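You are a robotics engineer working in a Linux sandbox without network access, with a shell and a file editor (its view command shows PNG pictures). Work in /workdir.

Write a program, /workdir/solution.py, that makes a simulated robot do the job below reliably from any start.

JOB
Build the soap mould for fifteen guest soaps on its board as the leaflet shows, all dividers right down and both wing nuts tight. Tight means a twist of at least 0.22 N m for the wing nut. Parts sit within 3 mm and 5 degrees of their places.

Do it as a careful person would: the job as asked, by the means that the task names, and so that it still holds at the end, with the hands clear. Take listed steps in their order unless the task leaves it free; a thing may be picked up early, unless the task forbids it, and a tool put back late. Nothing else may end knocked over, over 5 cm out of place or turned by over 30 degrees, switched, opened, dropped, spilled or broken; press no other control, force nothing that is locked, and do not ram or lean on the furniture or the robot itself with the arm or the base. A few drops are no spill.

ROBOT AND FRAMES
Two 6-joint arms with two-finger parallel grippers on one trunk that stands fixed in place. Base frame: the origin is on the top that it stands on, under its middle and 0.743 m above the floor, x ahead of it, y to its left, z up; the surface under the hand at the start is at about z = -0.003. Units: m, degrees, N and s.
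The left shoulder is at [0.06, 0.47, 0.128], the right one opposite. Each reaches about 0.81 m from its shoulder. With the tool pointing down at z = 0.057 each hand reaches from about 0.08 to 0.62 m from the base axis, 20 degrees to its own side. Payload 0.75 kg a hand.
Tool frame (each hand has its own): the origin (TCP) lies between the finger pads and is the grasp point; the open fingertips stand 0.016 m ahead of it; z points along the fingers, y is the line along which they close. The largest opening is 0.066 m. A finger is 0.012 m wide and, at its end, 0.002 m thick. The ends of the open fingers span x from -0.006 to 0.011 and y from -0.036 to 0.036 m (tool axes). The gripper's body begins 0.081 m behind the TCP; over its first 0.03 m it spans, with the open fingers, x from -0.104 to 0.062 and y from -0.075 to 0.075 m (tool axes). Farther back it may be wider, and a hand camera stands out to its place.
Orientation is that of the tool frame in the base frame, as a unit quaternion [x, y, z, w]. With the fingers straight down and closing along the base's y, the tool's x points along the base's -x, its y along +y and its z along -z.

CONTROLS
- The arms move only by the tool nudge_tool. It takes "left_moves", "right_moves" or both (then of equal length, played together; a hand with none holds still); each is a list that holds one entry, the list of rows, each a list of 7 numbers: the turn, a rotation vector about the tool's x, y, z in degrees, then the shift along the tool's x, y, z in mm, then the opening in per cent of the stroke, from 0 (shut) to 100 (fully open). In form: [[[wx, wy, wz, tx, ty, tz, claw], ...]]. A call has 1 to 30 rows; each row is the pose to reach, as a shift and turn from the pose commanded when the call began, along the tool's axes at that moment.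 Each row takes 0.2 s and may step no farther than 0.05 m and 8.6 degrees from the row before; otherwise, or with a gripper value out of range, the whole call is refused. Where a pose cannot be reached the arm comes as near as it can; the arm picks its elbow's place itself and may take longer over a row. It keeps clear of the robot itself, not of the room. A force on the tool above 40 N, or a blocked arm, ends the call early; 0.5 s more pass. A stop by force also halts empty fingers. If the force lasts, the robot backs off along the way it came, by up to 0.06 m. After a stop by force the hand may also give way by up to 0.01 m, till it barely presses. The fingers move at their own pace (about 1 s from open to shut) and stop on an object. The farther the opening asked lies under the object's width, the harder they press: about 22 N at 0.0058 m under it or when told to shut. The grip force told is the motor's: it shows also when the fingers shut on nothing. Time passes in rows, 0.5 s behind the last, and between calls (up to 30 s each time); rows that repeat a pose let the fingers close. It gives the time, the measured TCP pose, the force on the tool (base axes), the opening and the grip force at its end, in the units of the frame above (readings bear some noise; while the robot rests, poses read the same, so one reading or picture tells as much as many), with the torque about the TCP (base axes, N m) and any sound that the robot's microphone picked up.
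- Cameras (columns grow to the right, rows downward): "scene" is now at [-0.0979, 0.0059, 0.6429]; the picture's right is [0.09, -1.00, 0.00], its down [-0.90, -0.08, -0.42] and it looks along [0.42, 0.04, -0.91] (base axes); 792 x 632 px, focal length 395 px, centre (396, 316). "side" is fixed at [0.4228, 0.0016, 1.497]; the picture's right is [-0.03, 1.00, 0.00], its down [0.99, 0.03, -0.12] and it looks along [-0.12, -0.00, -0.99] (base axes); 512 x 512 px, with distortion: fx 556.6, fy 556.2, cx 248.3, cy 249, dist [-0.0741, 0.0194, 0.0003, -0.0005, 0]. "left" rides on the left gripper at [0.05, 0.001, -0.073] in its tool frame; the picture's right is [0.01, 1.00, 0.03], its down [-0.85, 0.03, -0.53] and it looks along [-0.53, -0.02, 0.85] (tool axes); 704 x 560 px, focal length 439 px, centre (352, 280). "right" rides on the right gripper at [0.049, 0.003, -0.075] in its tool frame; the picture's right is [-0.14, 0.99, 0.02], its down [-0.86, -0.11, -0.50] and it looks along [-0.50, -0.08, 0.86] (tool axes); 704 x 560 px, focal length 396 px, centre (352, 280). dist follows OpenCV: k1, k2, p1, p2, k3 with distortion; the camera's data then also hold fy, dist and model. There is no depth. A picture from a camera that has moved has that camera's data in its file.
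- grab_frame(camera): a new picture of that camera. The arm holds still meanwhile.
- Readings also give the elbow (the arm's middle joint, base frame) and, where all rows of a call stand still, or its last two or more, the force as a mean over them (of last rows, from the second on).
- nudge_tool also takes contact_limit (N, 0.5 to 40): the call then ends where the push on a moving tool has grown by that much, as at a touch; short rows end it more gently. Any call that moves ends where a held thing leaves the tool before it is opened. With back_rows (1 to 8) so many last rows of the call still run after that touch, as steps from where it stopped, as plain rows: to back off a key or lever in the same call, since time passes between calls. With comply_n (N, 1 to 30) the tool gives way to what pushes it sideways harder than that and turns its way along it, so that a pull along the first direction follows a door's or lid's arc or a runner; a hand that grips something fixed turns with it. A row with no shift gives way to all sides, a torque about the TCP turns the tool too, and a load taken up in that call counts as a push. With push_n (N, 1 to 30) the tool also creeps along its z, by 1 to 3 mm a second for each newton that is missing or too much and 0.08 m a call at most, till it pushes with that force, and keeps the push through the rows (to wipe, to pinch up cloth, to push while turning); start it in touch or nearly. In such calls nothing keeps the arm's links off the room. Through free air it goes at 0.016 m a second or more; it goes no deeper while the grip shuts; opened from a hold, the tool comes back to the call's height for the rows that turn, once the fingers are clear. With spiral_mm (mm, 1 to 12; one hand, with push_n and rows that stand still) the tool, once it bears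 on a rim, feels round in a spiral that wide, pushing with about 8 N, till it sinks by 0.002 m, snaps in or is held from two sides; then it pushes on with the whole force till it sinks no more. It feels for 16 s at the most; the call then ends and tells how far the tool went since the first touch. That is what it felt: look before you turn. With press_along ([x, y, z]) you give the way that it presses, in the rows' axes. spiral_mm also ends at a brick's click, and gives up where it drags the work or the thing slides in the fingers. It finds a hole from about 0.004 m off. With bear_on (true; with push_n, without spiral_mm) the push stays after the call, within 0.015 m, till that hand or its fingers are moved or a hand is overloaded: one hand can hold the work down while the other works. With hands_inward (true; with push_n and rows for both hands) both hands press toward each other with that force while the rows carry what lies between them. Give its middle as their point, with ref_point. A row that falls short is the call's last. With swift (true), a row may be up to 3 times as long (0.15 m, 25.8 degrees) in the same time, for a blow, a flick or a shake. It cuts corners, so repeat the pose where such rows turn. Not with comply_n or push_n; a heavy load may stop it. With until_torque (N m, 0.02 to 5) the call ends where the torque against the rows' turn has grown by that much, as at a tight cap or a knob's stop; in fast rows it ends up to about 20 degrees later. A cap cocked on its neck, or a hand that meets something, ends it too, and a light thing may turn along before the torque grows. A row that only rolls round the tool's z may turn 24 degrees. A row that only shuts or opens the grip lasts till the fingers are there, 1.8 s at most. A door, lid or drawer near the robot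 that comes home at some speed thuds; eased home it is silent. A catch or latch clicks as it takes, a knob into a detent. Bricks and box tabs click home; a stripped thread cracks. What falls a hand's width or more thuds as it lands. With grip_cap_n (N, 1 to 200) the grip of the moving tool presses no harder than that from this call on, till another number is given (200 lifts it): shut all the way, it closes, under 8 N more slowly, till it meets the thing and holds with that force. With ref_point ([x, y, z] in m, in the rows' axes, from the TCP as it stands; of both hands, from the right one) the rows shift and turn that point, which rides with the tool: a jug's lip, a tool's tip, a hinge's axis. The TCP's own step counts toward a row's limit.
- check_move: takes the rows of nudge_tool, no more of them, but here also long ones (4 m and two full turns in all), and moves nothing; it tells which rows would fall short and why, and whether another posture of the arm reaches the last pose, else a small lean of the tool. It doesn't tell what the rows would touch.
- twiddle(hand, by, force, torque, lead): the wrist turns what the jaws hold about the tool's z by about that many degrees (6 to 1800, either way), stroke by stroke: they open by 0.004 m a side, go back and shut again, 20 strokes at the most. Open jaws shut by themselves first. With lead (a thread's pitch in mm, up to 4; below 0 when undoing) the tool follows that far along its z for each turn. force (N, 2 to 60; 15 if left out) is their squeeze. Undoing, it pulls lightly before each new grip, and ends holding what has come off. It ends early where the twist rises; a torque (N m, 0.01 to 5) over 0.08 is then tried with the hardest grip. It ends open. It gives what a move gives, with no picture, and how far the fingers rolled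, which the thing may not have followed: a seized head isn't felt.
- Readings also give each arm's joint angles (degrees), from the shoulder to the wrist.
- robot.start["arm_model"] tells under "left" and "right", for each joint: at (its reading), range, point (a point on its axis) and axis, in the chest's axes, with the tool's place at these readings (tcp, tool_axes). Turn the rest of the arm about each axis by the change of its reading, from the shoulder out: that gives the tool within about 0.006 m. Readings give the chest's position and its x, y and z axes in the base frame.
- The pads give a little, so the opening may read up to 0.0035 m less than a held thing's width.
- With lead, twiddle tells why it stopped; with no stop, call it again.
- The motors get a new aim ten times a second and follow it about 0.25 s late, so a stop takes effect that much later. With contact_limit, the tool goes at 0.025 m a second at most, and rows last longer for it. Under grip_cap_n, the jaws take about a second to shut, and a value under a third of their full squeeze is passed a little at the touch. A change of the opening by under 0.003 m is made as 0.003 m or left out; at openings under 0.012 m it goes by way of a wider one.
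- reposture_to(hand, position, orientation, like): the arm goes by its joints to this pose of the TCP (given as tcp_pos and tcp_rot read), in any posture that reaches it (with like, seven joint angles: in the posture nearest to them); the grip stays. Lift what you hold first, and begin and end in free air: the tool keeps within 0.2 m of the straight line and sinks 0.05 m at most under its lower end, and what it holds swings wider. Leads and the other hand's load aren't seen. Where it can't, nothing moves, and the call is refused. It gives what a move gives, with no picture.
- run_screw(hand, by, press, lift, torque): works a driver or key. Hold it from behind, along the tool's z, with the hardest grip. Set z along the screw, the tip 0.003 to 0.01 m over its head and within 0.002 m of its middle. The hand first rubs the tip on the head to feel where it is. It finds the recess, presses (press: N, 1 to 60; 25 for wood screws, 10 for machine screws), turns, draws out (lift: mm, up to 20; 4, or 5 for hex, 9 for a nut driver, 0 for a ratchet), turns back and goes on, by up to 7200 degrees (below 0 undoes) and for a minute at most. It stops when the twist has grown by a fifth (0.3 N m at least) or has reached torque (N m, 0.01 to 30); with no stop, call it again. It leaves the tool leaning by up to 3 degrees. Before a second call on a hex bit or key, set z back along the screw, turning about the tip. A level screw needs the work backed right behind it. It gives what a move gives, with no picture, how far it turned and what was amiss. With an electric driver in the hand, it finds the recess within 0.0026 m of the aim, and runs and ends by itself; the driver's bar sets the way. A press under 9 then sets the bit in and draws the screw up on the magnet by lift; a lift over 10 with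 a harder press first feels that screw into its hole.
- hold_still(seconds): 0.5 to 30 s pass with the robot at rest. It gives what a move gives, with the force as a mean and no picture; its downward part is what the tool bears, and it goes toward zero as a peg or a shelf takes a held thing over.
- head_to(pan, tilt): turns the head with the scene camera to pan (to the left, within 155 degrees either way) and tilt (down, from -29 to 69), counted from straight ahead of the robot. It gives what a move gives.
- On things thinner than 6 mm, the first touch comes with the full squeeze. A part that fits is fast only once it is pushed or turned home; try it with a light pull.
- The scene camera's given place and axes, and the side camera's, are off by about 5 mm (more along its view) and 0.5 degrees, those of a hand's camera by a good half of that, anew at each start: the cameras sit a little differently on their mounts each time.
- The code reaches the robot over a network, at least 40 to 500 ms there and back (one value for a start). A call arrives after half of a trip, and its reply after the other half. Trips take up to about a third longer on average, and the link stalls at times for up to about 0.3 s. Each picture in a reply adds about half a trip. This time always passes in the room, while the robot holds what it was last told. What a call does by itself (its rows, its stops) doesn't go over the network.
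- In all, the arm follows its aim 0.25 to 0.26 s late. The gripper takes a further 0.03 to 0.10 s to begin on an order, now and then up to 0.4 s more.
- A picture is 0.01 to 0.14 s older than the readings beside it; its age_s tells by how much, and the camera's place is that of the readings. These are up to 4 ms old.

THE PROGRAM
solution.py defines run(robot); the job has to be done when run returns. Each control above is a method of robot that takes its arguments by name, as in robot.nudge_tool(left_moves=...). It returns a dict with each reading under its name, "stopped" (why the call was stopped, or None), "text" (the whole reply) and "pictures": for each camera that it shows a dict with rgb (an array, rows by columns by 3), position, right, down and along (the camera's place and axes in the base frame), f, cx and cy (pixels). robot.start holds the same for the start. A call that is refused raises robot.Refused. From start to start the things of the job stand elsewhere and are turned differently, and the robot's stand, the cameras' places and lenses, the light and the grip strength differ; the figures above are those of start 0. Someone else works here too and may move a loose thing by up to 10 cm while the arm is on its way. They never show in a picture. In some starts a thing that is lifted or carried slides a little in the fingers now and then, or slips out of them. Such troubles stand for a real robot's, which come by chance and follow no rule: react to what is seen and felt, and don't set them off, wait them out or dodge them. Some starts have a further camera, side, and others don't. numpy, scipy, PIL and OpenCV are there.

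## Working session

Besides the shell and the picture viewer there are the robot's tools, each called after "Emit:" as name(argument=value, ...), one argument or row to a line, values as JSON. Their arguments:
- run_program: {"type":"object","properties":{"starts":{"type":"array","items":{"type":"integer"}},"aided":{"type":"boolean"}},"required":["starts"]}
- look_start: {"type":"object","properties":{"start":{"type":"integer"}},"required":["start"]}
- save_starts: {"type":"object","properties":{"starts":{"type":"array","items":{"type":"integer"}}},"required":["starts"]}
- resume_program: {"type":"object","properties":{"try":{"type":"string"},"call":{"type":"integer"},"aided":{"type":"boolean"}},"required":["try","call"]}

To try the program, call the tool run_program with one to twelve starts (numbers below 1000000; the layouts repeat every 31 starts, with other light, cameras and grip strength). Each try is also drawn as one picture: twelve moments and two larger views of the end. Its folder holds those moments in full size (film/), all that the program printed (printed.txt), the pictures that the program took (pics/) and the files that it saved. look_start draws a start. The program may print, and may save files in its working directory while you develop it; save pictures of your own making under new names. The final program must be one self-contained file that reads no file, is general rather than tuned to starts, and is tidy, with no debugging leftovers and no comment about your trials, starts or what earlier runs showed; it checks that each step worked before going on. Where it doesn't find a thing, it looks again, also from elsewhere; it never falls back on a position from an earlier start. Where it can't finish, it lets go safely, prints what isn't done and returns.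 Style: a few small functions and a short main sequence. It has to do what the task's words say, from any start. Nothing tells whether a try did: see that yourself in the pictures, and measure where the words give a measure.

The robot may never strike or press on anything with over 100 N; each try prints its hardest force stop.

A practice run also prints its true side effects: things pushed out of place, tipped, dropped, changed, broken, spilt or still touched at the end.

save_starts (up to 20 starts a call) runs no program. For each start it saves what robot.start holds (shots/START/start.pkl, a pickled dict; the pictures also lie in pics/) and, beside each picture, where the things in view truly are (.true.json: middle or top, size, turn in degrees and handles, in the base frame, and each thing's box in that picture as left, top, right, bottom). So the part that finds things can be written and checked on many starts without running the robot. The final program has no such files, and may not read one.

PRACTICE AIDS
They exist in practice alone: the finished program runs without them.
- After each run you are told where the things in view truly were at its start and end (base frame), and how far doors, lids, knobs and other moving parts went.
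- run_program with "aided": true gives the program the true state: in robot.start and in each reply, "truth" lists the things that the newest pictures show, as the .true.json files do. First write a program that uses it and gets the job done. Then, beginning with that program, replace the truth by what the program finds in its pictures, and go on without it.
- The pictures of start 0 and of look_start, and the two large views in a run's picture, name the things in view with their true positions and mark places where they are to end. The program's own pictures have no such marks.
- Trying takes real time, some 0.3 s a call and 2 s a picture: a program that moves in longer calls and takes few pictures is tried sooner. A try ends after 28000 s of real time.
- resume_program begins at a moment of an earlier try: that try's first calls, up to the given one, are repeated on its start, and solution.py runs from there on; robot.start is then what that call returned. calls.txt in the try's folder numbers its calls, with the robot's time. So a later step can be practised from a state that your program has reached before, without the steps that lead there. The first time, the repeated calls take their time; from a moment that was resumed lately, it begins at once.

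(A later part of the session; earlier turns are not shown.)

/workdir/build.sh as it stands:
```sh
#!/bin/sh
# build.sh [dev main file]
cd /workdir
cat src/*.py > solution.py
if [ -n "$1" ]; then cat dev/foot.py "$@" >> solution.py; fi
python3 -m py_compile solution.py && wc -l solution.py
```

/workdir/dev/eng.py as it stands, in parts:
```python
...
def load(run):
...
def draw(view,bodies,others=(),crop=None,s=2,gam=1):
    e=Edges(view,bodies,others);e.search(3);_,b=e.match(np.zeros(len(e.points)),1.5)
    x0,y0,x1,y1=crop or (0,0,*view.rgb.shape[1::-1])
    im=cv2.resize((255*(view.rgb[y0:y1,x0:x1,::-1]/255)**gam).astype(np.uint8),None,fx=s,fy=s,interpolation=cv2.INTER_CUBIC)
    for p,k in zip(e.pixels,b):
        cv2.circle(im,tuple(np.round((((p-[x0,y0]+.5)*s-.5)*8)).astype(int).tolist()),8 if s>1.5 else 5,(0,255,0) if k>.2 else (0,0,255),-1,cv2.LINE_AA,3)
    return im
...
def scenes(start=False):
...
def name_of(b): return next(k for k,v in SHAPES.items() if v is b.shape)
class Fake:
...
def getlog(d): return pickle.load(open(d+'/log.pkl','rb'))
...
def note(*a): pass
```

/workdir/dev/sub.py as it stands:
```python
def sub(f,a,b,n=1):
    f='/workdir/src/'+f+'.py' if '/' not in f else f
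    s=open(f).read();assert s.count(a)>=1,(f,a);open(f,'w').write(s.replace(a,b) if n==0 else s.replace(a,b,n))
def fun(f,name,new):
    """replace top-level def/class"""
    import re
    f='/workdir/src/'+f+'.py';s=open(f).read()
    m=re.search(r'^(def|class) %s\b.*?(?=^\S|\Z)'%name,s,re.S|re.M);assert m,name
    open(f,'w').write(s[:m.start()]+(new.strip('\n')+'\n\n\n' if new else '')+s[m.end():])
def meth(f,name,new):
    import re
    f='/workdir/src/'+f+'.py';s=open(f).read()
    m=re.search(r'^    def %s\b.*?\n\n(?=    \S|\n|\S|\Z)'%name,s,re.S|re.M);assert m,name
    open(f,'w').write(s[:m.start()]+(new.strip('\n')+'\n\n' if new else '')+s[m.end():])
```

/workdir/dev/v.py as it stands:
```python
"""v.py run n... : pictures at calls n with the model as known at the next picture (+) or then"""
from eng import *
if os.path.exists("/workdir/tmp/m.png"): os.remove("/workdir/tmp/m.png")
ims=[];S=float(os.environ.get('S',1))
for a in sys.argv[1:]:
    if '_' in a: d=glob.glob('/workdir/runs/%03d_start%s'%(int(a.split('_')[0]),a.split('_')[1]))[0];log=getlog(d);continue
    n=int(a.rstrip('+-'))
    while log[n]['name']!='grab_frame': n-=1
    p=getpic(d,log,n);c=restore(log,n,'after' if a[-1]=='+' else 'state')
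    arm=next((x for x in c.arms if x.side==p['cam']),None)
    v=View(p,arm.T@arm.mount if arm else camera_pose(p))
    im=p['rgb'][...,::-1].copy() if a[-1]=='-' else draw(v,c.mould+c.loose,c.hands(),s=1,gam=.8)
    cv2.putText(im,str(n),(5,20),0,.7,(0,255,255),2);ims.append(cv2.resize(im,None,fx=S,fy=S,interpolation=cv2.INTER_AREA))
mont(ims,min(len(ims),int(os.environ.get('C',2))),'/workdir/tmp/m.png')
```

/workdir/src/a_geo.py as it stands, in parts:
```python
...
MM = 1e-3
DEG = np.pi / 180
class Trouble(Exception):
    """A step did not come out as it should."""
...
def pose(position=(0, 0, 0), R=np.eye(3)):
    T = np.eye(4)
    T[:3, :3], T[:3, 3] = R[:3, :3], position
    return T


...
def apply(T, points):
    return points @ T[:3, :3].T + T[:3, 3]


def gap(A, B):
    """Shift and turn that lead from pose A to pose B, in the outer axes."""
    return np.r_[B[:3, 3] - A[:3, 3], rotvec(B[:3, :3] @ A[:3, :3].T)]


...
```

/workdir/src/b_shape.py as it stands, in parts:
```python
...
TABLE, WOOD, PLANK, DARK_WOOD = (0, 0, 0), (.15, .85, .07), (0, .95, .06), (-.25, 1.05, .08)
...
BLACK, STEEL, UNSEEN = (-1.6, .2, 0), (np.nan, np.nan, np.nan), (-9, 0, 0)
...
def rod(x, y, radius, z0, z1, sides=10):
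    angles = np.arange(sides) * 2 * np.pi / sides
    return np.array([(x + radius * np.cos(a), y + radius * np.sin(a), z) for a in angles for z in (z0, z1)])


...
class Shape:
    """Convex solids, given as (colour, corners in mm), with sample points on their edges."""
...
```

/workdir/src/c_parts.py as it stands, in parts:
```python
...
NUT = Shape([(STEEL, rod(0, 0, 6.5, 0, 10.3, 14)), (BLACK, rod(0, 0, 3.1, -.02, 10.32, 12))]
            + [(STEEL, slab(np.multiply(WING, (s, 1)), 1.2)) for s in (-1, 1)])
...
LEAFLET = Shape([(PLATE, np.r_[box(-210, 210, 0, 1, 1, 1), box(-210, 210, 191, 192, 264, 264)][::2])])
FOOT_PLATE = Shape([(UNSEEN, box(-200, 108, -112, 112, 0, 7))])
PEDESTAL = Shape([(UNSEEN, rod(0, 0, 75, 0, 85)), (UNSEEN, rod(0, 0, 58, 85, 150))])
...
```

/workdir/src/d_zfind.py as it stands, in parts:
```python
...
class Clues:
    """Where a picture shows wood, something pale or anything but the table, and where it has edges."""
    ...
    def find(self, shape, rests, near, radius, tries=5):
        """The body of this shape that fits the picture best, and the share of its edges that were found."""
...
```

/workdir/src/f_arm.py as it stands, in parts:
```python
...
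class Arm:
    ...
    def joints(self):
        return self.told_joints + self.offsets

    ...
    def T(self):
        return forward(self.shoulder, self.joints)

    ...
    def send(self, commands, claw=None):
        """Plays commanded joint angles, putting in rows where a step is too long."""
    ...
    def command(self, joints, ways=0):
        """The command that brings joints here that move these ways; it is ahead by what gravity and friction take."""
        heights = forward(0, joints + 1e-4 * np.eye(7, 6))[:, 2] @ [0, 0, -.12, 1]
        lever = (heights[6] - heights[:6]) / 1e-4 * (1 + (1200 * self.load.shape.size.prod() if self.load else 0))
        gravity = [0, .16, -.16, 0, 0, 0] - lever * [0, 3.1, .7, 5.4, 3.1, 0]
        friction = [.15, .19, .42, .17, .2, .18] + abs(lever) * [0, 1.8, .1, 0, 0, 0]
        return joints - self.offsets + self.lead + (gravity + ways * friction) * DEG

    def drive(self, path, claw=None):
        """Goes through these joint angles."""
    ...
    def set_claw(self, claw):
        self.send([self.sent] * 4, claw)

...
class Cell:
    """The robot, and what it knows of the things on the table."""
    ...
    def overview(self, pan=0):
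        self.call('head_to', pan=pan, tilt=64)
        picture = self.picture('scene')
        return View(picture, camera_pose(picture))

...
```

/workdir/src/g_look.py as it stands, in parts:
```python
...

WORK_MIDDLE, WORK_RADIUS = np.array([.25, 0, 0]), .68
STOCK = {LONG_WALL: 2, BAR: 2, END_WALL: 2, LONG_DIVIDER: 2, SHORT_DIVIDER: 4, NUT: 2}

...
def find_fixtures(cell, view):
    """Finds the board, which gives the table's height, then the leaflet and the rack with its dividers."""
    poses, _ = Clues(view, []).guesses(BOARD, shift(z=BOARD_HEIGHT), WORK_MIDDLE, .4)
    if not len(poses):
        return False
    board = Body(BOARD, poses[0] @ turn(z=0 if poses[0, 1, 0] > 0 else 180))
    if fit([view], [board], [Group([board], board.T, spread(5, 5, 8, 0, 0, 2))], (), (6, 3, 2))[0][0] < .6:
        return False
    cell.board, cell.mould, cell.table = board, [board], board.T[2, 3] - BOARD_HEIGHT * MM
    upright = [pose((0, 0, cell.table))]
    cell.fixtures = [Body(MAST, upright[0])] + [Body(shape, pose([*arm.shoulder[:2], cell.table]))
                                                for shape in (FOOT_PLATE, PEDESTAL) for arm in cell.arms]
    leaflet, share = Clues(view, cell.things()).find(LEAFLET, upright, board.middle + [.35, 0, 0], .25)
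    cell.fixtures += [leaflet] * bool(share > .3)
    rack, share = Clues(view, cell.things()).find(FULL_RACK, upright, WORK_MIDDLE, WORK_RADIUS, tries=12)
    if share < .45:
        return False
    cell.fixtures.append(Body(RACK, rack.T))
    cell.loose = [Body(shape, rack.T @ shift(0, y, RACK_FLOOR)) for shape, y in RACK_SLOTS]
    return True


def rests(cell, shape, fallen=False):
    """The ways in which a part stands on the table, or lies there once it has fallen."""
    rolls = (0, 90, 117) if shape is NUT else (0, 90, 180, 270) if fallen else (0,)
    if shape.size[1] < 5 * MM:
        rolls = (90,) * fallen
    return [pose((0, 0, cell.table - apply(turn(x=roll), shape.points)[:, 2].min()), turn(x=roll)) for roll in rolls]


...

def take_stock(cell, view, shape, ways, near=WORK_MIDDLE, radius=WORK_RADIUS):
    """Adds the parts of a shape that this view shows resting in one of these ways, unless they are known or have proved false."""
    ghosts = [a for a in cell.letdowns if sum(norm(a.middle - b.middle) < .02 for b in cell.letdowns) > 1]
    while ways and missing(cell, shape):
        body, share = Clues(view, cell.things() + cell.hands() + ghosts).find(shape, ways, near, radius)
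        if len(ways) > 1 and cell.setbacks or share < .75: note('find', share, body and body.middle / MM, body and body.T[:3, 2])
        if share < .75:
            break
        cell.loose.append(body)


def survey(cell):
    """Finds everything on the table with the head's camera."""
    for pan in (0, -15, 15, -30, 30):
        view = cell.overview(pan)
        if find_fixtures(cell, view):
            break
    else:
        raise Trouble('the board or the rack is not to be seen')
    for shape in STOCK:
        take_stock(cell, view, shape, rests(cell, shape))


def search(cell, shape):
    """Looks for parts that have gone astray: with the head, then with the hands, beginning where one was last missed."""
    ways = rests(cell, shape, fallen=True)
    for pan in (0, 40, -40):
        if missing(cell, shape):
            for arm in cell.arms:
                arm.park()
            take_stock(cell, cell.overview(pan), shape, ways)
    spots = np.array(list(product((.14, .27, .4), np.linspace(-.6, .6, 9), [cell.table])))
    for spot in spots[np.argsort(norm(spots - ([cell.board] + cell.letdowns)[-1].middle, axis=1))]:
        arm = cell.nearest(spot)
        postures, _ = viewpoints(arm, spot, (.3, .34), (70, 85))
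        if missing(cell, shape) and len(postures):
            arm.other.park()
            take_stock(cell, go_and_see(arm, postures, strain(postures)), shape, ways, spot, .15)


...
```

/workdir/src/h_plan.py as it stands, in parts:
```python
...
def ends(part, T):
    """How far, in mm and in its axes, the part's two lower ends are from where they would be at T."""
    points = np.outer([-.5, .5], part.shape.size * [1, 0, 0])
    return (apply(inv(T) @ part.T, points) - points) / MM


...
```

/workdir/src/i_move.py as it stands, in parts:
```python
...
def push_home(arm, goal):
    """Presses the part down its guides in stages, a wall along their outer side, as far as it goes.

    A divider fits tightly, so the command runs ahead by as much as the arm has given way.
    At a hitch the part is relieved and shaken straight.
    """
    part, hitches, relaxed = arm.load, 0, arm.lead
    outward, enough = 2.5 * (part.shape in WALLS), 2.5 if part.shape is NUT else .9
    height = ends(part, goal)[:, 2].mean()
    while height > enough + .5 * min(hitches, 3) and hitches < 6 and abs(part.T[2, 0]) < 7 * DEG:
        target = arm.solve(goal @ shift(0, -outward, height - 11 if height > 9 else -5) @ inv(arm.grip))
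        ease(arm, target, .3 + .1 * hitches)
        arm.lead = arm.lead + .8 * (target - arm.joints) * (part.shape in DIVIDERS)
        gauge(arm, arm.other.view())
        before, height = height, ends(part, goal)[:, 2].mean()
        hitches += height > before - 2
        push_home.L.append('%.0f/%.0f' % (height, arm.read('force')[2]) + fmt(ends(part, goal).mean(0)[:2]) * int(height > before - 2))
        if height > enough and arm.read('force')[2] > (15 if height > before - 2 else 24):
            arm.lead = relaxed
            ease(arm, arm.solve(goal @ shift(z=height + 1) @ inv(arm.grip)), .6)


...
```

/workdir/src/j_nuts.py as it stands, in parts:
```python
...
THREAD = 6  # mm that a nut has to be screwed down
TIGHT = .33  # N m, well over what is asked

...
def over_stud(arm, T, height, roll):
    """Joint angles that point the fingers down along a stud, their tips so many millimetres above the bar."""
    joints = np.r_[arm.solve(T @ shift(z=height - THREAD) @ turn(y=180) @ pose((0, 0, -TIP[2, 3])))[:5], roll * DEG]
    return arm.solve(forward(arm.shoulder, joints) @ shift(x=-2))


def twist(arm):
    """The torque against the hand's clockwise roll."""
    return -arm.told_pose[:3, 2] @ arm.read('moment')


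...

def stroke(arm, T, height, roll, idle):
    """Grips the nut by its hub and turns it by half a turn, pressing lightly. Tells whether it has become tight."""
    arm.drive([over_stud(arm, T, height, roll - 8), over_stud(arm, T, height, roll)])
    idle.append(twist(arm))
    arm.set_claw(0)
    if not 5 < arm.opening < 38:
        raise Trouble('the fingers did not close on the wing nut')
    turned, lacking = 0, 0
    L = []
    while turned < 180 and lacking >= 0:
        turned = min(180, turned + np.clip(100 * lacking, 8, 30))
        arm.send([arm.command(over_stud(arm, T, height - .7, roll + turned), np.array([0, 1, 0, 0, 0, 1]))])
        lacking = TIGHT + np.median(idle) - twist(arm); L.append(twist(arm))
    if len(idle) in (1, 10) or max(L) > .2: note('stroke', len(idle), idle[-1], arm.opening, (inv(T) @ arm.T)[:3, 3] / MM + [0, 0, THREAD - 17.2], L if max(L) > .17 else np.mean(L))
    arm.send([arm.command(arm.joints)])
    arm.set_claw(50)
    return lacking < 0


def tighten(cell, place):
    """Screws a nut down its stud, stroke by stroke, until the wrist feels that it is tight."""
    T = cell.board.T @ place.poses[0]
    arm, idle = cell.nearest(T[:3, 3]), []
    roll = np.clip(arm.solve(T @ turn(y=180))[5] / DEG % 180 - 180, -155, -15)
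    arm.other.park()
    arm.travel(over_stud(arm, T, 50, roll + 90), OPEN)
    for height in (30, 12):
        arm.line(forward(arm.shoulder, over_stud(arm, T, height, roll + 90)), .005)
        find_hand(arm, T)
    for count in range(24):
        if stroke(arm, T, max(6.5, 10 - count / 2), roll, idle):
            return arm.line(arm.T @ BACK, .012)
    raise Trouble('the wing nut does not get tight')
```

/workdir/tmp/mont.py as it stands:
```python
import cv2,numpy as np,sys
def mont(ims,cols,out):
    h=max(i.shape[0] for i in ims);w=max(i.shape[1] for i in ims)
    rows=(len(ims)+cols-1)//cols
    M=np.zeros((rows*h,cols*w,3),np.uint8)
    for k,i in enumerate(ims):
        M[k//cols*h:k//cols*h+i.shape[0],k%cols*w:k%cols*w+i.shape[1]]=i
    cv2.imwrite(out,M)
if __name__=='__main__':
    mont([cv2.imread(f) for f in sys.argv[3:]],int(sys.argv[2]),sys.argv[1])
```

Emit:
run_program(
  starts=[34,35],
  aided=true,
)

```text
start 34: the program ran to its end; ended at 872 s after 248 calls; force stops 0; side effects: none; picture: runs/035_start34/film.png
truly, at the start (base frame, m): long wall middle [0.307, 0.252, 0.016], turned 9.0 degrees; end wall middle [0.134, -0.065, 0.016], turned -68.0 degrees; long wall middle [0.225, 0.29, 0.016], turned 12.0 degrees; end wall middle [0.413, 0.208, 0.016], turned -164.0 degrees; long divider middle [0.327, -0.21, 0.024], turned 9.0 degrees; long divider middle [0.333, -0.246, 0.024], turned 9.0 degrees; short divider middle [0.338, -0.281, 0.024], turned 9.0 degrees; short divider middle [0.344, -0.317, 0.024], turned 9.0 degrees; short divider middle [0.35, -0.352, 0.024], turned 9.0 degrees; short divider middle [0.355, -0.388, 0.024], turned 9.0 degrees; clamp bar middle [0.38, 0.385, 0.004], turned 115.0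 degrees; clamp bar middle [0.322, 0.464, 0.004], turned -45.0 degrees; wing nut middle [0.163, 0.347, 0.004], turned -104.0 degrees; wing nut middle [0.041, 0.267, 0.001], turned -173.0 degrees; leaflet middle [0.574, -0.029, 0.126], turned -68.0 degrees
truly, at the end (base frame, m): long wall middle [0.307, 0.252, 0.016], turned 9.0 degrees; end wall middle [0.134, -0.065, 0.016], turned -68.0 degrees; long wall middle [0.225, 0.29, 0.016], turned 12.0 degrees; end wall middle [0.413, 0.208, 0.016], turned -164.0 degrees; long divider middle [0.327, -0.21, 0.024], turned 9.0 degrees; long divider middle [0.333, -0.246, 0.024], turned 9.0 degrees; short divider middle [0.338, -0.281, 0.024], turned 9.0 degrees; short divider middle [0.344, -0.317, 0.024], turned 9.0 degrees; short divider middle [0.35, -0.352, 0.024], turned 9.0 degrees; short divider middle [0.355, -0.388, 0.024], turned 9.0 degrees; clamp bar middle [0.38, 0.385, 0.004], turned 115.0 degrees; clamp bar middle [0.322, 0.464, 0.004], turned -45.0 degrees; wing nut middle [0.163, 0.347, 0.004], turned -104.0 degrees; wing nut middle [0.107, 0.163, 0.0], turned -89.0 degrees

start 35: the program ran to its end; ended at 1474 s after 523 calls; force stops 0; side effects: none; picture: runs/035_start35/film.png
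truly, at the start (base frame, m): long wall middle [0.085, 0.29, 0.019], turned 14.0 degrees; end wall middle [0.514, -0.142, 0.019], turned 92.0 degrees; long wall middle [0.129, 0.102, 0.019], turned -174.0 degrees; end wall middle [0.458, -0.192, 0.019], turned -54.0 degrees; long divider middle [0.351, -0.291, 0.026], turned 6.0 degrees; long divider middle [0.355, -0.327, 0.026], turned 6.0 degrees; short divider middle [0.359, -0.362, 0.026], turned 6.0 degrees; short divider middle [0.362, -0.398, 0.026], turned 6.0 degrees; short divider middle [0.369, -0.433, 0.026], turned 6.0 degrees; short divider middle [0.342, -0.471, 0.026], turned 6.0 degrees; clamp bar middle [0.362, 0.218, 0.007], turned -83.0 degrees; clamp bar middle [0.351, 0.407, 0.007], turned -100.0 degrees; wing nut middle [0.242, 0.232, 0.003], turned 27.0 degrees; wing nut middle [0.231, 0.385, 0.003], turned 60.0 degrees; leaflet middle [0.629, 0.045, 0.129], turned -86.0 degrees
truly, at the end (base frame, m): long wall middle [0.085, 0.29, 0.019], turned 14.0 degrees; end wall middle [0.514, -0.142, 0.019], turned 92.0 degrees; long wall middle [0.129, 0.102, 0.019], turned -174.0 degrees; end wall middle [0.458, -0.192, 0.019], turned -54.0 degrees; long divider middle [0.351, -0.291, 0.026], turned 6.0 degrees; long divider middle [0.355, -0.327, 0.026], turned 6.0 degrees; short divider middle [0.359, -0.362, 0.026], turned 6.0 degrees; short divider middle [0.362, -0.398, 0.026], turned 6.0 degrees; short divider middle [0.369, -0.433, 0.026], turned 6.0 degrees; short divider middle [0.342, -0.471, 0.026], turned 6.0 degrees; clamp bar middle [0.362, 0.218, 0.007], turned -83.0 degrees; clamp bar middle [0.351, 0.407, 0.007], turned -100.0 degrees; wing nut middle [0.349, 0.289, 0.002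], turned -61.0 degrees; wing nut middle [0.231, 0.385, 0.003], turned 60.0 degrees; leaflet middle [0.629, 0.045, 0.129], turned -86.0 degrees
```

```bash
cd /workdir && for d in runs/035*; do echo $d; grep -E "^[0-9]+:" $d/notes.txt | cut -c1-70 | sed 's/PINCH //' | tr '\n' ';'; done
```

```text
runs/035_start34
70: 90 0 15 11.2 [3.3 13.0] > 90;90: 90 -17 -75 33.5 [3.2 14.6] > 20;148: best_fit .73;154: 0 0 45 34.6 [2.7 8.6] > 90;178: 117 0 -75 34.6 [-.30 14.0] > 20;193: best_fit .70;199: 0 0 45 34.6 [2.7 8.4] > 90;219: 117 -6 -75 34.6 [-.36 14.9] > 30;233: best_fit .70;239: 0 0 45 34.6 [2.6 9.5] > 90;248: wall 729 cpu 200 clock 871.5;runs/035_start35
59: 90 -7 -75 34.6 [2.3 12.2] > 20;79: 0 0 45 34.6 [1.2 9.6] > 90;98: 117 0 75 34.6 [5.8 15.4] > 30;116: 0 0 45 34.6 [2.4 9.4] > 90;136: 117 1 -75 34.6 [1.3 15.3] > 30;154: 0 0 45 34.6 [4.9 7.0] > 90;173: 117 -4 -75 34.6 [.48 14.9] > 20;194: 0 0 45 34.6 [2.5 9.5] > 90;214: 117 3 -75 34.6 [.22 17.5] > 20;233: 0 0 45 34.6 [3.1 7.5] > 90;253: 117 -4 -75 34.6 [-1.1 15.4] > 30;273: 0 0 45 34.6 [1.5 10.4] > 90;294: 117 -4 -75 34.6 [-.70 16.7] > 20;315: 0 0 45 34.6 [1.8 10.4] > 90;336: 117 1 -75 34.6 [-.45 15.0] > 20;356: 0 0 45 34.6 [2.5 9.4] > 90;377: 117 2 -75 34.6 [-1.9 15.1] > 30;397: 0 0 45 34.6 [2.4 9.6] > 90;417: 117 -1 -75 34.6 [1.0 15.2] > 20;438: 0 0 -55 34.2 [2.0 10.3] > 90;458: 90 19 -75 33.4 [1.2 13.6] > 20;476: 0 0 45 34.6 [2.9 8.2] > 90;495: 117 2 75 34.6 [7.0 14.6] > 30;514: 0 0 45 34.6 [2.0 8.5] > 90;523: wall 1223 cpu 261 clock 1473.8;
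```

```bash
cd /workdir && for d in runs/030*; do grep stroke $d/notes.txt | sed -E 's/^[0-9]+: stroke //; s/ [0-9.]+ \[[^]]*\]//' | tr '\n' ';'; echo; done; grep -hE "TROUBLE|LETDOWN|STOPPED" runs/030_start3[124567]/notes.txt | cut -c1-100
```

```text
1 .03 .09;10 .02 .07;13 .01 [.15 .24 .21 .25 .35];1 .06 .08;10 .07 .11;13 .04 [.09 .25 .28 .31 .38 .48];
1 .03 .04;10 .03 .05;13 .03 [.15 .10 .18 .33 .34 .39];1 -.01 .04;10 -.01 .07;13 .05 [.07 .12 .26 .20 .41];

1 .06 .04;10 -.00 .07;13 .08 [.07 .16 .26 .35 .45];1 .01 .11;10 .11 .06;13 -.02 [.07 .23 .30 .37];
1 -.01 .10;10 .08 .10;13 .02 [.11 .13 .22 .32 .37];1 -.01 .06;10 .13 .06;13 .01 [.09 .18 .27 .43];
1 .06 .08;10 .07 .08;13 .02 [.15 .23 .27 .27 .34 .40];1 .02 .08;10 .05 .09;13 .06 [.06 .19 .22 .26 .34 .38];
1 .08 .07;10 .04 .08;13 .03 [.09 .18 .28 .39];1 .07 .06;10 .07 .07;13 .01 [.08 .18 .29 .42];

673: TROUBLE fetch 1 no hand can get at the wing nut
910: TROUBLE fetch 1 no hand can get at the wing nut
925: TROUBLE fetch 2 the fingers did not close on the part 2.0
111: STOPPED stopped in row 7 (left hand): the held thing left the tool; the commanded pose is now t
111: TROUBLE fetch 1 stopped in row 7 (left hand): the held thing left the tool; the commanded pose 
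117: LETDOWN [285.3 325.3 9.9]
240: STOPPED stopped in row 12 (right hand): the force on the tool passed its limit at 53 N (the rea
240: TROUBLE insert 1 stopped in row 12 (right hand): the force on the tool passed its limit at 53 N
300: STOPPED stopped in row 8 (right hand): the force on the tool passed its limit at 60 N (the read
300: TROUBLE insert 2 stopped in row 8 (right hand): the force on the tool passed its limit at 60 N 
1313: TROUBLE insert 1 the part is not seen in the fingers
1334: TROUBLE insert 2 the part is not seen in the fingers
1343: TROUBLE insert 3 the part is not seen in the fingers
1343: TROUBLE fetch 1 the part is not seen in the fingers
1356: LETDOWN [280.0 280.0 4.5]
1391: STOPPED stopped in row 9 (left hand): the held thing left the tool; the commanded pose is now 
1391: TROUBLE fetch 2 stopped in row 9 (left hand): the held thing left the tool; the commanded pose
1397: LETDOWN [364.1 410.8 -6.5]
1412: STOPPED stopped in row 7 (left hand): the held thing left the tool; the commanded pose is now 
1412: TROUBLE fetch 3 stopped in row 7 (left hand): the held thing left the tool; the commanded pose
1448: STOPPED stopped in row 3 (left hand): the held thing left the tool; the commanded pose is now 
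1448: TROUBLE fetch 4 stopped in row 3 (left hand): the held thing left the tool; the commanded pose
1457: TROUBLE fetch 5 the part is no longer where it was
1460: LETDOWN [342.7 365.3 -2.3]
625: STOPPED stopped in row 12 (right hand): the force on the tool passed its limit at 40 N (the rea
625: TROUBLE insert 1 stopped in row 12 (right hand): the force on the tool passed its limit at 40 N
685: TROUBLE fetch 1 the part is no longer where it was
689: LETDOWN [320.9 461.3 8.7]
950: STOPPED stopped in row 26 (left hand): the held thing left the tool; the commanded pose is now 
950: TROUBLE fetch 1 stopped in row 26 (left hand): the held thing left the tool; the commanded pose
957: LETDOWN [193.0 140.0 109.4]
992: STOPPED stopped in row 4 (left hand): the held thing left the tool; the commanded pose is now t
992: TROUBLE fetch 2 stopped in row 4 (left hand): the held thing left the tool; the commanded pose 
999: LETDOWN [213.3 164.4 15.5]
1015: STOPPED stopped in row 3 (left hand): the held thing left the tool; the commanded pose is now 
1015: TROUBLE fetch 3 stopped in row 3 (left hand): the held thing left the tool; the commanded pose
187: TROUBLE insert 1 the left arm has no free way
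415: TROUBLE insert 1 the part has not stayed down in its place
419: TROUBLE insert 2 the part is no longer in the hand
420: TROUBLE insert 3 the part is no longer in the hand
420: TROUBLE fetch 1 the part is no longer in the hand
1145: STOPPED stopped in row 9 (left hand): the held thing left the tool; the commanded pose is now 
1145: TROUBLE fetch 1 stopped in row 9 (left hand): the held thing left the tool; the commanded pose
1161: STOPPED stopped in row 4 (left hand): the held thing left the tool; the commanded pose is now 
1161: TROUBLE fetch 2 stopped in row 4 (left hand): the held thing left the tool; the commanded pose
```

```bash
cd /workdir && grep -E "^(5[5-9]|6|7[0-4])[0-9]+:" runs/030_start34/notes.txt | grep -E "^[0-9]{3}:" | cut -c1-150; cat dev/gr.py; cd dev; python3 gr.py 30_34 610 660
```

```text
566: LEFT [.83 .90] [.03 .35]
567: DONE short divider
571: PLAN clamp bar [[left .00 30] [right -.03 30]] 
615:   ENTER NO k2 h [7.0 7.7] seen .35 [-.31 -.08] [-.72 -.39]
618:   ENTER ok k2 h [7.0 7.7] seen -.24 [-1.2 -1.2] [-6.5 -5.8]
624: down -7.8 [[-.42 -.49] [-.83 .59] [-1.8 2.8]] 17.6
625: STOPPED stopped in row 12 (right hand): the force on the tool passed its limit at 40 N (the readings are from after the stop); the commanded pose
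625: TROUBLE insert 1 stopped in row 12 (right hand): the force on the tool passed its limit at 40 N (the readin
634: regrip [.88 .87] [-.54 .11 -2.5 -1.2 -.65 1.2]
649: regrip [.88 .88] [-.17 .63 .27 .55 4.0 -.36]
649:   ENTER NO k5 h [7.8 7.4] seen .15 [.86 2.1] [-4.2 5.0]
652: regrip [.87 .88] [-.36 .76 .54 .36 2.8 -.02]
652:   ENTER NO k5 h [7.8 7.4] seen 1.2 [1.5 2.2] [-4.2 5.2]
655:   ENTER NO k5 h [7.8 7.4] seen 1.9 [2.6 3.8] [-3.9 4.7]
665:   ENTER ok k1 h [7.7 9.6] seen -.57 [-.71 -1.0] [-3.8 -4.3]
671: down -7.8 [[-.22 -.22] [-.29 .40] [.05 1.4]] 21.7
678: LEFT [.88 .85] [-.40 1.6]
679: DONE clamp bar
683: PLAN clamp bar [[left .00 0]] 
685: best_fit 0
685: TROUBLE fetch 1 the part is no longer where it was
689: best_fit 0
689: LETDOWN [320.9 461.3 8.7]
692: find 1.0 [301.9 371.6 9.8] [.00 .00 1.0]
694: PLAN clamp bar [[left .00 0]] 
710: regrip [.83 .83] [.01 -1.5 -2.6 -.61 -.42 -.17]
723:   ENTER ok k0 h [9.1 7.7] seen -.05 [-.26 -.41] [-3.5 -3.4]
733: LEFT [.85 .84] [.33 .50]
734: DONE clamp bar
740: PLAN wing nut [[left .00 15]] [120.0 80.0 .30]
"""gr.py run n0 n1: grip and part pose per gauge"""
from eng import *
a=sys.argv[1];d=glob.glob('/workdir/runs/%03d_start%s'%(int(a.split('_')[0]),a.split('_')[1]))[0];log=getlog(d)
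for n in range(int(sys.argv[2]),int(sys.argv[3])+1):
    if log[n]['name']!='grab_frame' or log[n+1]['name']=='grab_frame' or 'after' not in log[n]: continue
    c=restore(log,n,'after');arm=next((x for x in c.arms if x.load),None)
    if not arm: continue
    pl=PLACES[len(c.mould)-1];g=min(c.board.T@np.array(pl.poses),key=lambda T:norm(T-arm.load.T));r=inv(g)@arm.load.T
    print(n,'gripY',(arm.grip[[0,2],1]/DEG).round(1),'off',round(apply(arm.grip,arm.load.shape.middle)[1]/MM,1),'tip',((inv(arm.grip)@TIP)[[0,2],3]/MM).round(),'handroll',round(arm.T[2,1]/DEG,1),'part',(r[:3,3]/MM).round(1),(rotvec(r)/DEG).round(1),'op',round(arm.opening,1),'Fz',arm.read('force')[2])
610 gripY [-0.8  0.7] off -0.2 tip [-34.  12.] handroll -1.9 part [ 0.2  0.3 35.7] [ 0.9 -0.4 -0. ] op 23.0 Fz -2.6
615 gripY [-1.  1.] off -0.0 tip [-34.  12.] handroll -0.9 part [ 0.3 -0.2 27.4] [-0.5 -0.1  0.1] op 23.0 Fz 5.5
618 gripY [-1.  1.] off -0.1 tip [-34.  12.] handroll -1.2 part [-0.2 -1.2 21.9] [-0.2 -0.2  0. ] op 23.0 Fz -0.3
621 gripY [-0.9  1.2] off 0.5 tip [-34.  12.] handroll -1.3 part [ 0.2 -1.4  8. ] [-0.2  0.4 -0. ] op 23.0 Fz 2.7
624 gripY [-1.5  0.2] off 0.4 tip [-33.  13.] handroll -1.8 part [-0.5 -0.1  0.5] [ 0.8 -1.5  0.5] op 23.0 Fz 17.6
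634 gripY [-0.9  2. ] off 0.7 tip [-33.  10.] handroll -1.3 part [-1.5 -0.4 49.3] [-0.9  0.8 -1.3] op 23.0 Fz 5.4
641 gripY [-0.5  1.4] off 0.2 tip [-34.  12.] handroll -2.2 part [ 0.4  0.1 35.7] [0.8 0.  0. ] op 23.0 Fz 0.2
649 gripY [-0.5  0.9] off 0.0 tip [-34.  12.] handroll -1.3 part [ 0.   1.5 28.4] [ 0.3 -3.1  0.4] op 23.0 Fz 3.2
652 gripY [-0.6  0.6] off -0.2 tip [-34.  12.] handroll -1.5 part [ 1.   1.9 28.5] [ 0.8 -3.1  0.3] op 23.0 Fz 5.5
655 gripY [-0.6  0.7] off -0.2 tip [-34.  12.] handroll -1.3 part [ 1.7  3.2 28.4] [ 0.4 -2.8  0.4] op 23.0 Fz 4.3
```

```bash
cd /workdir/dev && cat > by.py <<'E'
"""by.py runs: bar yaw against the board over time"""
from eng import *
for a in sys.argv[1:]:
    log=getlog(glob.glob('/workdir/runs/%03d_start%s'%(int(a.split('_')[0]),a.split('_')[1]))[0]);B=log[-1]['end']['mould'][0][1];yaw=np.arctan2(B[1,0],B[0,0])/DEG;last={};L=[]
    for n,e in enumerate(log):
        for t in (e['r'].get('truth') or []) if e['name']=='grab_frame' else []:
            p=apply(inv(B),np.array(t['centre']))/MM
            if t['name']=='clamp bar' and abs(p[1])<6 and 40<p[2]<52:
                y=round((t['yaw']-yaw+45)%90-45);k='+' if p[0]>0 else '-'
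                if last.get(k)!=y: L.append('%s%d:%d'%(k,n,y));last[k]=y
    print(a,*L)
E
python3 by.py 30_31 30_32 30_34 30_35 30_36 30_37; grep -E "DONE wing|stroke" ../runs/030_start34/notes.txt | cut -c1-60
```

```text
30_31 -614:0 +660:0
30_32 -861:0 +986:0
30_34 -620:0 +725:0
30_35
30_36 -699:0 +743:0
30_37 -752:0 +800:0
815: stroke 1 .06 12.6 [-.71 -.89 8.5] .04
930: stroke 10 -.00 11.9 [-1.8 -.85 4.9] .07
966: stroke 13 .08 12.6 [1.4 -3.3 3.5] [.07 .16 .26 .35 .45]
970: DONE wing nut
1086: stroke 1 .01 12.6 [1.5 1.1 8.7] .11
1201: stroke 10 .11 11.9 [.43 1.2 5.0] .06
1234: stroke 13 -.02 11.9 [.26 .76 7.5] [.07 .23 .30 .37]
1238: DONE wing nut
```

```bash
cd /workdir/dev && sed -i 's/40<p\[2\]<52/38<p[2]<56/; s/abs(p\[1\])<6/abs(p[1])<12/' by.py && python3 by.py 30_34 30_35; python3 - <<'E'
from eng import *
for s in (34,35):
    log=getlog('/workdir/runs/030_start%d'%s);last=None
    for n,e in enumerate(log):
        if e['name']=='grab_frame' and e['kw']['camera']=='scene' and n>600:
            t=[(x['yaw'],x['centre']) for x in e['r']['truth'] if x['name']=='clamp bar']
            if t!=last: print(s,n,t)
            last=t
E
```

```text
30_34 -620:0 -670:-1 +725:0 -970:6
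30_35
34 679 [(98.0, [0.287, -0.117, 0.056]), (-45.0, [0.322, 0.464, 0.004])]
34 692 [(98.0, [0.287, -0.117, 0.056]), (-44.0, [0.302, 0.376, 0.004])]
34 734 [(98.0, [0.288, -0.117, 0.056]), (99.0, [0.248, 0.134, 0.056])]
34 970 [(105.0, [0.288, -0.118, 0.056]), (99.0, [0.247, 0.134, 0.056])]
35 639 [(-83.0, [0.362, 0.218, 0.007]), (-100.0, [0.351, 0.407, 0.007])]
35 877 [(96.0, [0.317, -0.195, 0.059]), (-100.0, [0.351, 0.407, 0.007])]
35 916 [(96.0, [0.317, -0.195, 0.059]), (-85.0, [0.291, 0.057, 0.059])]
35 1272 [(96.0, [0.317, -0.196, 0.059]), (-85.0, [0.291, 0.057, 0.059])]
```

```bash
cd /workdir/dev && cat ../src/d_zfind.py; sed -n 64,73p eng.py; S=.8 C=2 python3 v.py 30_37 4- 30_32 4-
```

```text
# ---------------------------------------------------------------- finding things

def outline(view, bodies):
    """The pixels that these bodies cover."""
    mask = np.zeros(view.rgb.shape[:2], np.uint8)
    for body in bodies:
        for corners in body.shape.corners:
            spots, far = view.project(apply(body.T, corners))
            if far.min() > 2 * MM:
                cv2.fillConvexPoly(mask, cv2.convexHull(spots.round().astype(np.int32)), 1)
    return mask > 0


def spots_of(poses, points):
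    """The points under each of many poses."""
    return np.einsum('kij,nj->kni', poses[:, :3, :3], points, optimize=True) + poses[:, None, :3, 3]


def grown(mask, pixels):
    return cv2.dilate(mask.astype(np.uint8), cv2.getStructuringElement(cv2.MORPH_ELLIPSE, (2 * pixels + 1,) * 2)) > 0


def table_top(bare):
    """The convex area that the larger patches of bare table span."""
    _, labels, facts, _ = cv2.connectedComponentsWithStats((~grown(~bare, 2)).astype(np.uint8))
    large = (labels > 0) & (facts[labels, 4] >= facts[1:, 4].max(initial=0) / 20)
    top = np.zeros(bare.shape, np.uint8)
    if large.any():
        cv2.fillConvexPoly(top, cv2.convexHull(cv2.findNonZero(large.astype(np.uint8))), 1)
    return top > 0


def specks(mask, size):
    """The patches of a mask that are about as long as size, in pixels."""
    _, labels, facts, _ = cv2.connectedComponentsWithStats(grown(mask, max(1, round(size / 25))).astype(np.uint8))
    length = facts[:, 2:4].max(1)
    return (labels > 0) & ((length > size / 3) & (length < 1.7 * size) & (facts[:, 4] > size ** 2 / 14))[labels]


def unlike(shape, poses, count):
    """Of ranked poses, the first few that differ from each other, and as many again at other places."""
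    ends = spots_of(poses, shape.middle + np.outer([-.5, .5], shape.size * [1, 0, 0]))
    scale, chosen = np.clip(shape.size / 10, 4 * MM, 15 * MM), []
    differing, elsewhere = np.ones((2, len(poses)), bool)
    for left in [differing] * count + [elsewhere] * count:
        for k in np.flatnonzero(left)[:1]:
            chosen.append(k)
            for order in [ends[k]] if shape is NUT else [ends[k], ends[k, ::-1]]:
                differing &= norm((ends - order) @ poses[k, :3, :3] / scale, axis=2).max(1) > 1
            elsewhere &= norm((ends - ends[k]).mean(1), axis=1) > .04
    return chosen


class Clues:
    """Where a picture shows wood, something pale or anything but the table, and where it has edges."""

    def __init__(self, view, known):
        self.view, self.known = view, known
        tone = tones(view.rgb)
        lit = tone[..., 0] > np.percentile(tone[..., 0], 90) - 1.1
        table = np.median(tone[lit & (tone[..., 1] <= np.percentile(tone[lit, 1], 20))], axis=0)
        light, warm, _ = np.moveaxis(tone - table, -1, 0)
        black = (light < -.75) & (warm < .6)
        kinds = [warm > .5, (warm > .13) & (warm < .7), (warm > .13) | (light > .35)]
        bare = ~kinds[2] & ~black
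        self.top = ~grown(~table_top(bare & lit), 3)
        covered = outline(view, known)
        hidden = black | (covered & ~kinds[0]) | outline(view, [body for body in known if body.shape.colours[0, 1] > .5])
        self.kinds = np.float32([np.where(hidden, .5, kind) for kind in kinds])
        dx, dy = (cv2.Sobel(tone, -1, *order, scale=.25) for order in ((1, 0), (0, 1)))
        steps = [((dy * np.cos(a) - dx * np.sin(a)) ** 2).sum(2) for a in np.arange(8) * np.pi / 8]
        whole = (dx ** 2 + dy ** 2).sum(2)
        self.edges = np.float32([(step / (whole + .07 ** 2)) ** 3 for step in steps])
        self.odd, self.sharp = (mask & ~grown(covered, 3) for mask in (~bare, whole > .2 ** 2))

    def likely(self, shape, across):
        """Where the middle of a shape may show that is so many pixels across."""
        if shape is not NUT:
            return (self.kinds[2] > .6) & (self.top | (shape is LEAFLET))
        seeds = self.sharp if across > 45 else specks(self.odd, across)
        return grown(seeds, round(across / 7)) & self.top

    def rate(self, maps, shape, poses, count):
        """How well colours and edges bear out each pose, judged by so many of the shape's points."""
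        usable = np.flatnonzero(~(shape.paints[:, 0] < -5))
        some = np.random.default_rng(0).permutation(usable)[:count]
        kind = np.select([shape.paints[some, 1] > .5, shape.paints[some, 2] < 0], [0, 1], 2)
        pixels = self.view.project(spots_of(poses, shape.points[some]))[0]
        along = self.view.project(spots_of(poses, shape.points[some] + MM * shape.ways[some]))[0] - pixels
        slant = np.round(np.arctan2(along[..., 1], along[..., 0]) * 8 / np.pi).astype(int) % 8
        shown = self.view.shows(pixels)
        u, v = np.moveaxis(np.where(shown[..., None], pixels + .5, 0).astype(int), -1, 0)
        return np.where(shown, maps[kind, v, u] * (1 + maps[3 + slant, v, u]), .5).mean(1)

    def guesses(self, shape, rest, near, radius):
        """Poses of a shape that lies like rest, turned any way, within radius of near; the likeliest first."""
        pixel = self.view.pixel(near)
        step = max(1.5 * pixel, shape.radius / 40, MM)
        grid = np.mgrid[-radius:radius:step, -radius:radius:step].reshape(2, -1).T
        grid = grid[(norm(grid, axis=1) < radius) & (grid[:, 0] + near[0] > -.07)] + near[:2]
        grid = np.c_[grid, np.full(len(grid), apply(rest, shape.middle)[2])]
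        spots = self.view.project(grid)[0]
        grid = grid[self.view.shows(spots) & (sample(np.float32(self.likely(shape, 2 * shape.radius / pixel)), spots) > .5)]
        grid = grid[trace(self.view, self.known, self.view.project(grid)[0])[0] > self.view.project(grid)[1]]
        turns = about(2, np.linspace(0, 2 * np.pi, 2 * int(2 * shape.radius / step), endpoint=False)) @ rest[:3, :3]
        poses = np.tile(np.eye(4, dtype=np.float32), (len(grid), len(turns), 1, 1))
        poses[..., :3, :3], poses[..., :3, 3] = turns, grid[:, None] - turns @ shape.middle
        return self.rank(shape, poses.reshape(-1, 4, 4), step / pixel)

    def rank(self, shape, poses, blur):
        """The likeliest of poses that lie about blur pixels apart, and their scores."""
        slack = cv2.getStructuringElement(cv2.MORPH_ELLIPSE, (2 * round(.6 * blur) + 1,) * 2)
        maps = np.array([cv2.GaussianBlur(cv2.dilate(m, slack), (0, 0), .5 * blur) for m in (*self.kinds, *self.edges)])
        for count, kept in ((8, 50000), (40, 5000), (300, 5000)):
            scores = np.concatenate([self.rate(maps, shape, some, count) for some in np.array_split(poses, len(poses) // 20000 + 1)])
            poses = poses[np.argsort(-scores)[:kept]]
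        return poses.astype(float), np.sort(scores)[::-1]

    def find(self, shape, rests, near, radius, tries=5):
        """The body of this shape that fits the picture best, and the share of its edges that were found."""
        found, reach = [(0, 0, None)], max(4, round(4 * MM / self.view.pixel(near)))
        for rest in rests:
            poses, scores = self.guesses(shape, rest, near, radius)
            for k in unlike(shape, poses, tries):
                body = Body(shape, poses[k])
                if clearance([body], self.known) > -6 * MM:
                    group = Group([body], pose(body.middle), spread(3, 3, 2, 0, 0, .17 / shape.radius))
                    share, count = fit([self.view], [body], [group], self.known, (reach, 3, 2))
                    found.append((share[0] * scores[k] * (count[0] > 15), share[0], body))
        _, share, body = max(found, key=lambda entry: entry[0])
        return body, share


def scenes(start=False):
    for d in sorted(glob.glob('/workdir/runs/008*'))+['/workdir/runs/007_start0']:
        log=pickle.load(open(d+'/log.pkl','rb'));p=dict(log[4]['r']['pictures']['scene']);p['rgb']=cv2.imread(sorted(glob.glob(d+'/pics/*scene.png'))[-1])[...,::-1]
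        yield d.split('start')[1],View(p,camera_pose(p)),log[4]['r']['truth'],log[6]['state']['mould'][0][1] if 'state' in log[6] else log[-1]['end']['mould'][0][1],[]
    if start:
        B=pickle.load(open('/workdir/tmp/boards2.pkl','rb'))
        for i in (1,5,6,7,10,11,14,15,17,18,19,20,22,23,24,25,27,29):
            r=pickle.load(open(f'/workdir/shots/{i}/start.pkl','rb'));p=r['pictures']['scene']
            yield 's%d'%i,View(p,camera_pose(p)),json.load(open(f'/workdir/shots/{i}/pics/000_scene.true.json'))['things'],B[i],[]
SHAPES={k:v for k,v in list(globals().items()) if isinstance(v,Shape)}
```

View /workdir/tmp/m.png

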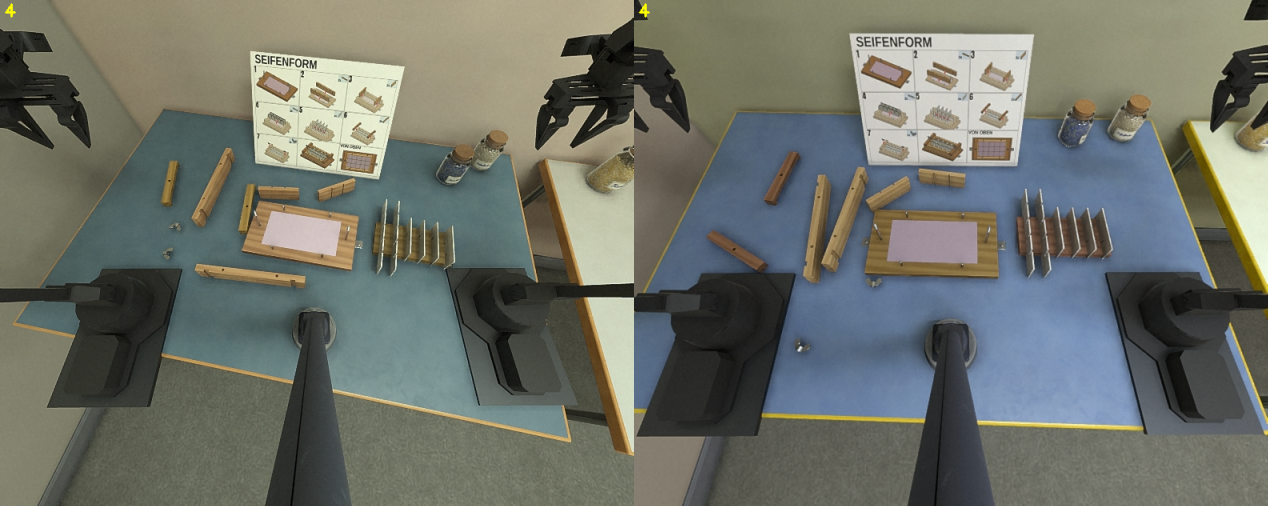

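```bash
cd /workdir/dev && cat > j1.py <<'E'
from eng import *
JAR = Shape([(STEEL, rod(0, 0, 37, 0, 82, 12)), (WOOD, rod(0, 0, 28, 92, 113, 12))])
def likely(self, shape, across): return self.odd
Clues.likely=likely
ims=[]
for s,v,tr,B,_ in scenes():
    table=B[2,3]-.017;known=[];L=[];t0=time.time()
    J=[np.array(t['centre']) for t in tr if 'jar' in t['name']]
    leaflet,_=Clues(v,[]).find(LEAFLET,[pose((0,0,table))],B[:3,3]+[.35,0,0],.25);known=[leaflet];t0=time.time()
    for k in range(3):
        b,share=Clues(v,known).find(JAR,[pose((0,0,table))],np.array([.6,-.45,0]),.25)
        if b: known.append(b);L.append((round(share,2),round(min([norm((b.middle-j)[:2]) for j in J],default=-1)/MM)))
    print(s,len(J),*['%.2f/%d'%x for x in L],round(time.time()-t0),end=' | ')
    ims.append(draw(v,known[1:3],crop=(500,90,700,270),s=2))
mont(ims[:3],3,'/workdir/tmp/m.png')
E
python3 j1.py
```

```text
12 0 0.95/-1000 0.97/-1000 0.54/-1000 3 | 13 0 0.97/-1000 0.95/-1000 0.60/-1000 3 | 16 0 0.95/-1000 0.91/-1000 0.52/-1000 3 | 2 1 0.94/12 0.95/130 0.45/185 3 | 21 0 0.94/-1000 0.98/-1000 0.43/-1000 3 | 26 1 0.96/9 0.95/106 0.50/194 4 | 28 1 0.95/191 0.95/7 0.47/283 3 | 3 0 0.94/-1000 0.94/-1000 0.44/-1000 4 | 30 2 0.81/8 0.94/13 0.16/110 3 | 4 0 0.96/-1000 0.97/-1000 0.56/-1000 4 | 8 0 0.94/-1000 0.95/-1000 0.45/-1000 4 | 9 1 0.93/6 0.59/228 0.56/363 5 | 0 1 0.99/9 0.93/155 0.38/296 4 | 
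```

```bash
cd /workdir/dev && python3 - <<'E'
from sub import *
sub('c_parts','FOOT_PLATE =','JAR = Shape([(STEEL, rod(0, 0, 37, 0, 82, 12)), (WOOD, rod(0, 0, 28, 92, 113, 12))])\nFOOT_PLATE =')
sub('d_zfind','''        if shape is not NUT:
            return (self.kinds[2]''','''        if shape is JAR:
            return self.odd
        if shape is not NUT:
            return (self.kinds[2]''')
sub('g_look','SHORT_DIVIDER: 4, NUT: 2}','SHORT_DIVIDER: 4, JAR: 2, NUT: 2}')
sub('g_look','''        take_stock(cell, view, shape, rests(cell, shape))
''','''        take_stock(cell, view, shape, rests(cell, shape), *(BACK_OF_TABLE if shape is JAR else WORK_AREA))
''')
sub('g_look','WORK_MIDDLE, WORK_RADIUS = np.array([.25, 0, 0]), .68','WORK_AREA, BACK_OF_TABLE = (np.array([.25, 0, 0]), .68), (np.array([.7, -.45, 0]), .3)  # middle and radius')
sub('g_look','upright, WORK_MIDDLE, WORK_RADIUS, tries','upright, *WORK_AREA, tries')
sub('g_look','near=WORK_MIDDLE, radius=WORK_RADIUS','near, radius')
sub('g_look','cell.overview(pan), shape, ways)','cell.overview(pan), shape, ways, *WORK_AREA)')
sub('g_look','rolls = (90,) * fallen','rolls = (0, 90) * fallen')
sub('j_nuts','TIGHT = .33  # N m, well over what is asked','TIGHT = .3  # N m, safely over what is asked')
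fun('j_nuts','stroke','''
def stroke(arm, T, height, roll, idle):
    """Grips the nut by its hub and turns it by half a turn, pressing lightly. Tells whether it has become tight.

    The wrist's own friction shows in the torque; idle gathers readings of it.
    """
    arm.drive([over_stud(arm, T, height + lift, angle) for lift, angle in ((5, arm.joints[5] / DEG), (5, roll - 8), (0, roll))])
    felt, turned, lacking = [twist(arm)], 0, 0
    idle.append(felt[0])
    arm.set_claw(0)
    if not 5 < arm.opening < 38:
        raise Trouble('the fingers did not close on the wing nut')
    while turned < 180 and np.mean(felt[-2:]) < TIGHT + np.median(idle):
        turned = min(180, turned + np.clip(100 * lacking, 7, 30))
        arm.send([arm.command(over_stud(arm, T, height - .7, roll + turned), np.array([0, 1, 0, 0, 0, 1]))])
        felt.append(twist(arm))
        lacking = TIGHT + np.median(idle) - felt[-1]
    if len(idle) in (1, 37) or max(felt) > .2: note('stroke', len(idle) // 4 + 1, np.median(idle), arm.opening, (inv(T) @ arm.T)[:3, 3] / MM + [0, 0, THREAD - 17.2], felt if max(felt) > .2 else '')
    tight = np.mean(felt[-2:]) >= TIGHT + np.median(idle)
    idle.extend(sorted(felt[1:4]))
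    arm.send([arm.command(arm.joints)])
    arm.set_claw(50)
    return tight
''')
sub('j_nuts','idle.extend(sorted(felt[1:4]))','idle.extend(felt[1:4])')
sub('j_nuts','max(6.5, 10 - count / 2)','max(7, 10 - count / 2)')
sub('i_move','part, hitches, relaxed = arm.load, 0, arm.lead','part, hitches, relaxed, grip = arm.load, 0, arm.lead, arm.grip')
sub('i_move','abs(part.T[2, 0]) < 7 * DEG:','norm(gap(grip, arm.grip)[3:]) * part.shape.radius < 9 * MM:')
E
python3 - <<'E'
from eng import *
for s,v,tr,B,_ in list(scenes())[9:]:
    c=Cell(Fake(pickle.load(open('/workdir/shots/0/start.pkl','rb'))));c.overview=lambda pan:v;t0=time.time()
    for a in c.arms: a.bodies=lambda:[]
    survey(c);print(s,[name_of(b)[:3] for b in c.loose[6:]],round(time.time()-t0))
E
```

```text
Traceback (most recent call last):
  File "<stdin>", line 5, in <module>
  File "/workdir/src/g_look.py", line 69, in survey
    if find_fixtures(cell, view):
       ~~~~~~~~~~~~~^^^^^^^^^^^^
  File "/workdir/src/g_look.py", line 22, in find_fixtures
    poses, _ = Clues(view, []).guesses(BOARD, shift(z=BOARD_HEIGHT), WORK_MIDDLE, .4)
                                                                     ^^^^^^^^^^^
NameError: name 'WORK_MIDDLE' is not defined
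```

```bash
cd /workdir/dev && python3 - <<'E'
from sub import *
sub('g_look','WORK_MIDDLE, .4','WORK_AREA[0], .4')
sub('i_move','norm(gap(grip, arm.grip)[3:]) * part.shape.radius < 9 * MM:','abs(ends(part, arm.T @ grip)).max() < 12:')
E
python3 - <<'E'
from eng import *
for s,v,tr,B,_ in list(scenes())[9:]:
    c=Cell(Fake(pickle.load(open('/workdir/shots/0/start.pkl','rb'))));c.overview=lambda pan:v;t0=time.time()
    for a in c.arms: a.bodies=lambda:[]
    survey(c);print(s,*[name_of(b)[:3] for b in c.loose[6:]],round(time.time()-t0))
E
cd ..; ./build.sh dev/m0.py
```

```text
4 LON LON BAR BAR END END JAR JAR NUT NUT 29
8 LON LON BAR BAR END END JAR JAR NUT NUT 28
9 LON LON BAR BAR END END JAR NUT NUT 30
0 LON LON BAR BAR END END JAR JAR NUT NUT 29
1703 solution.py
```

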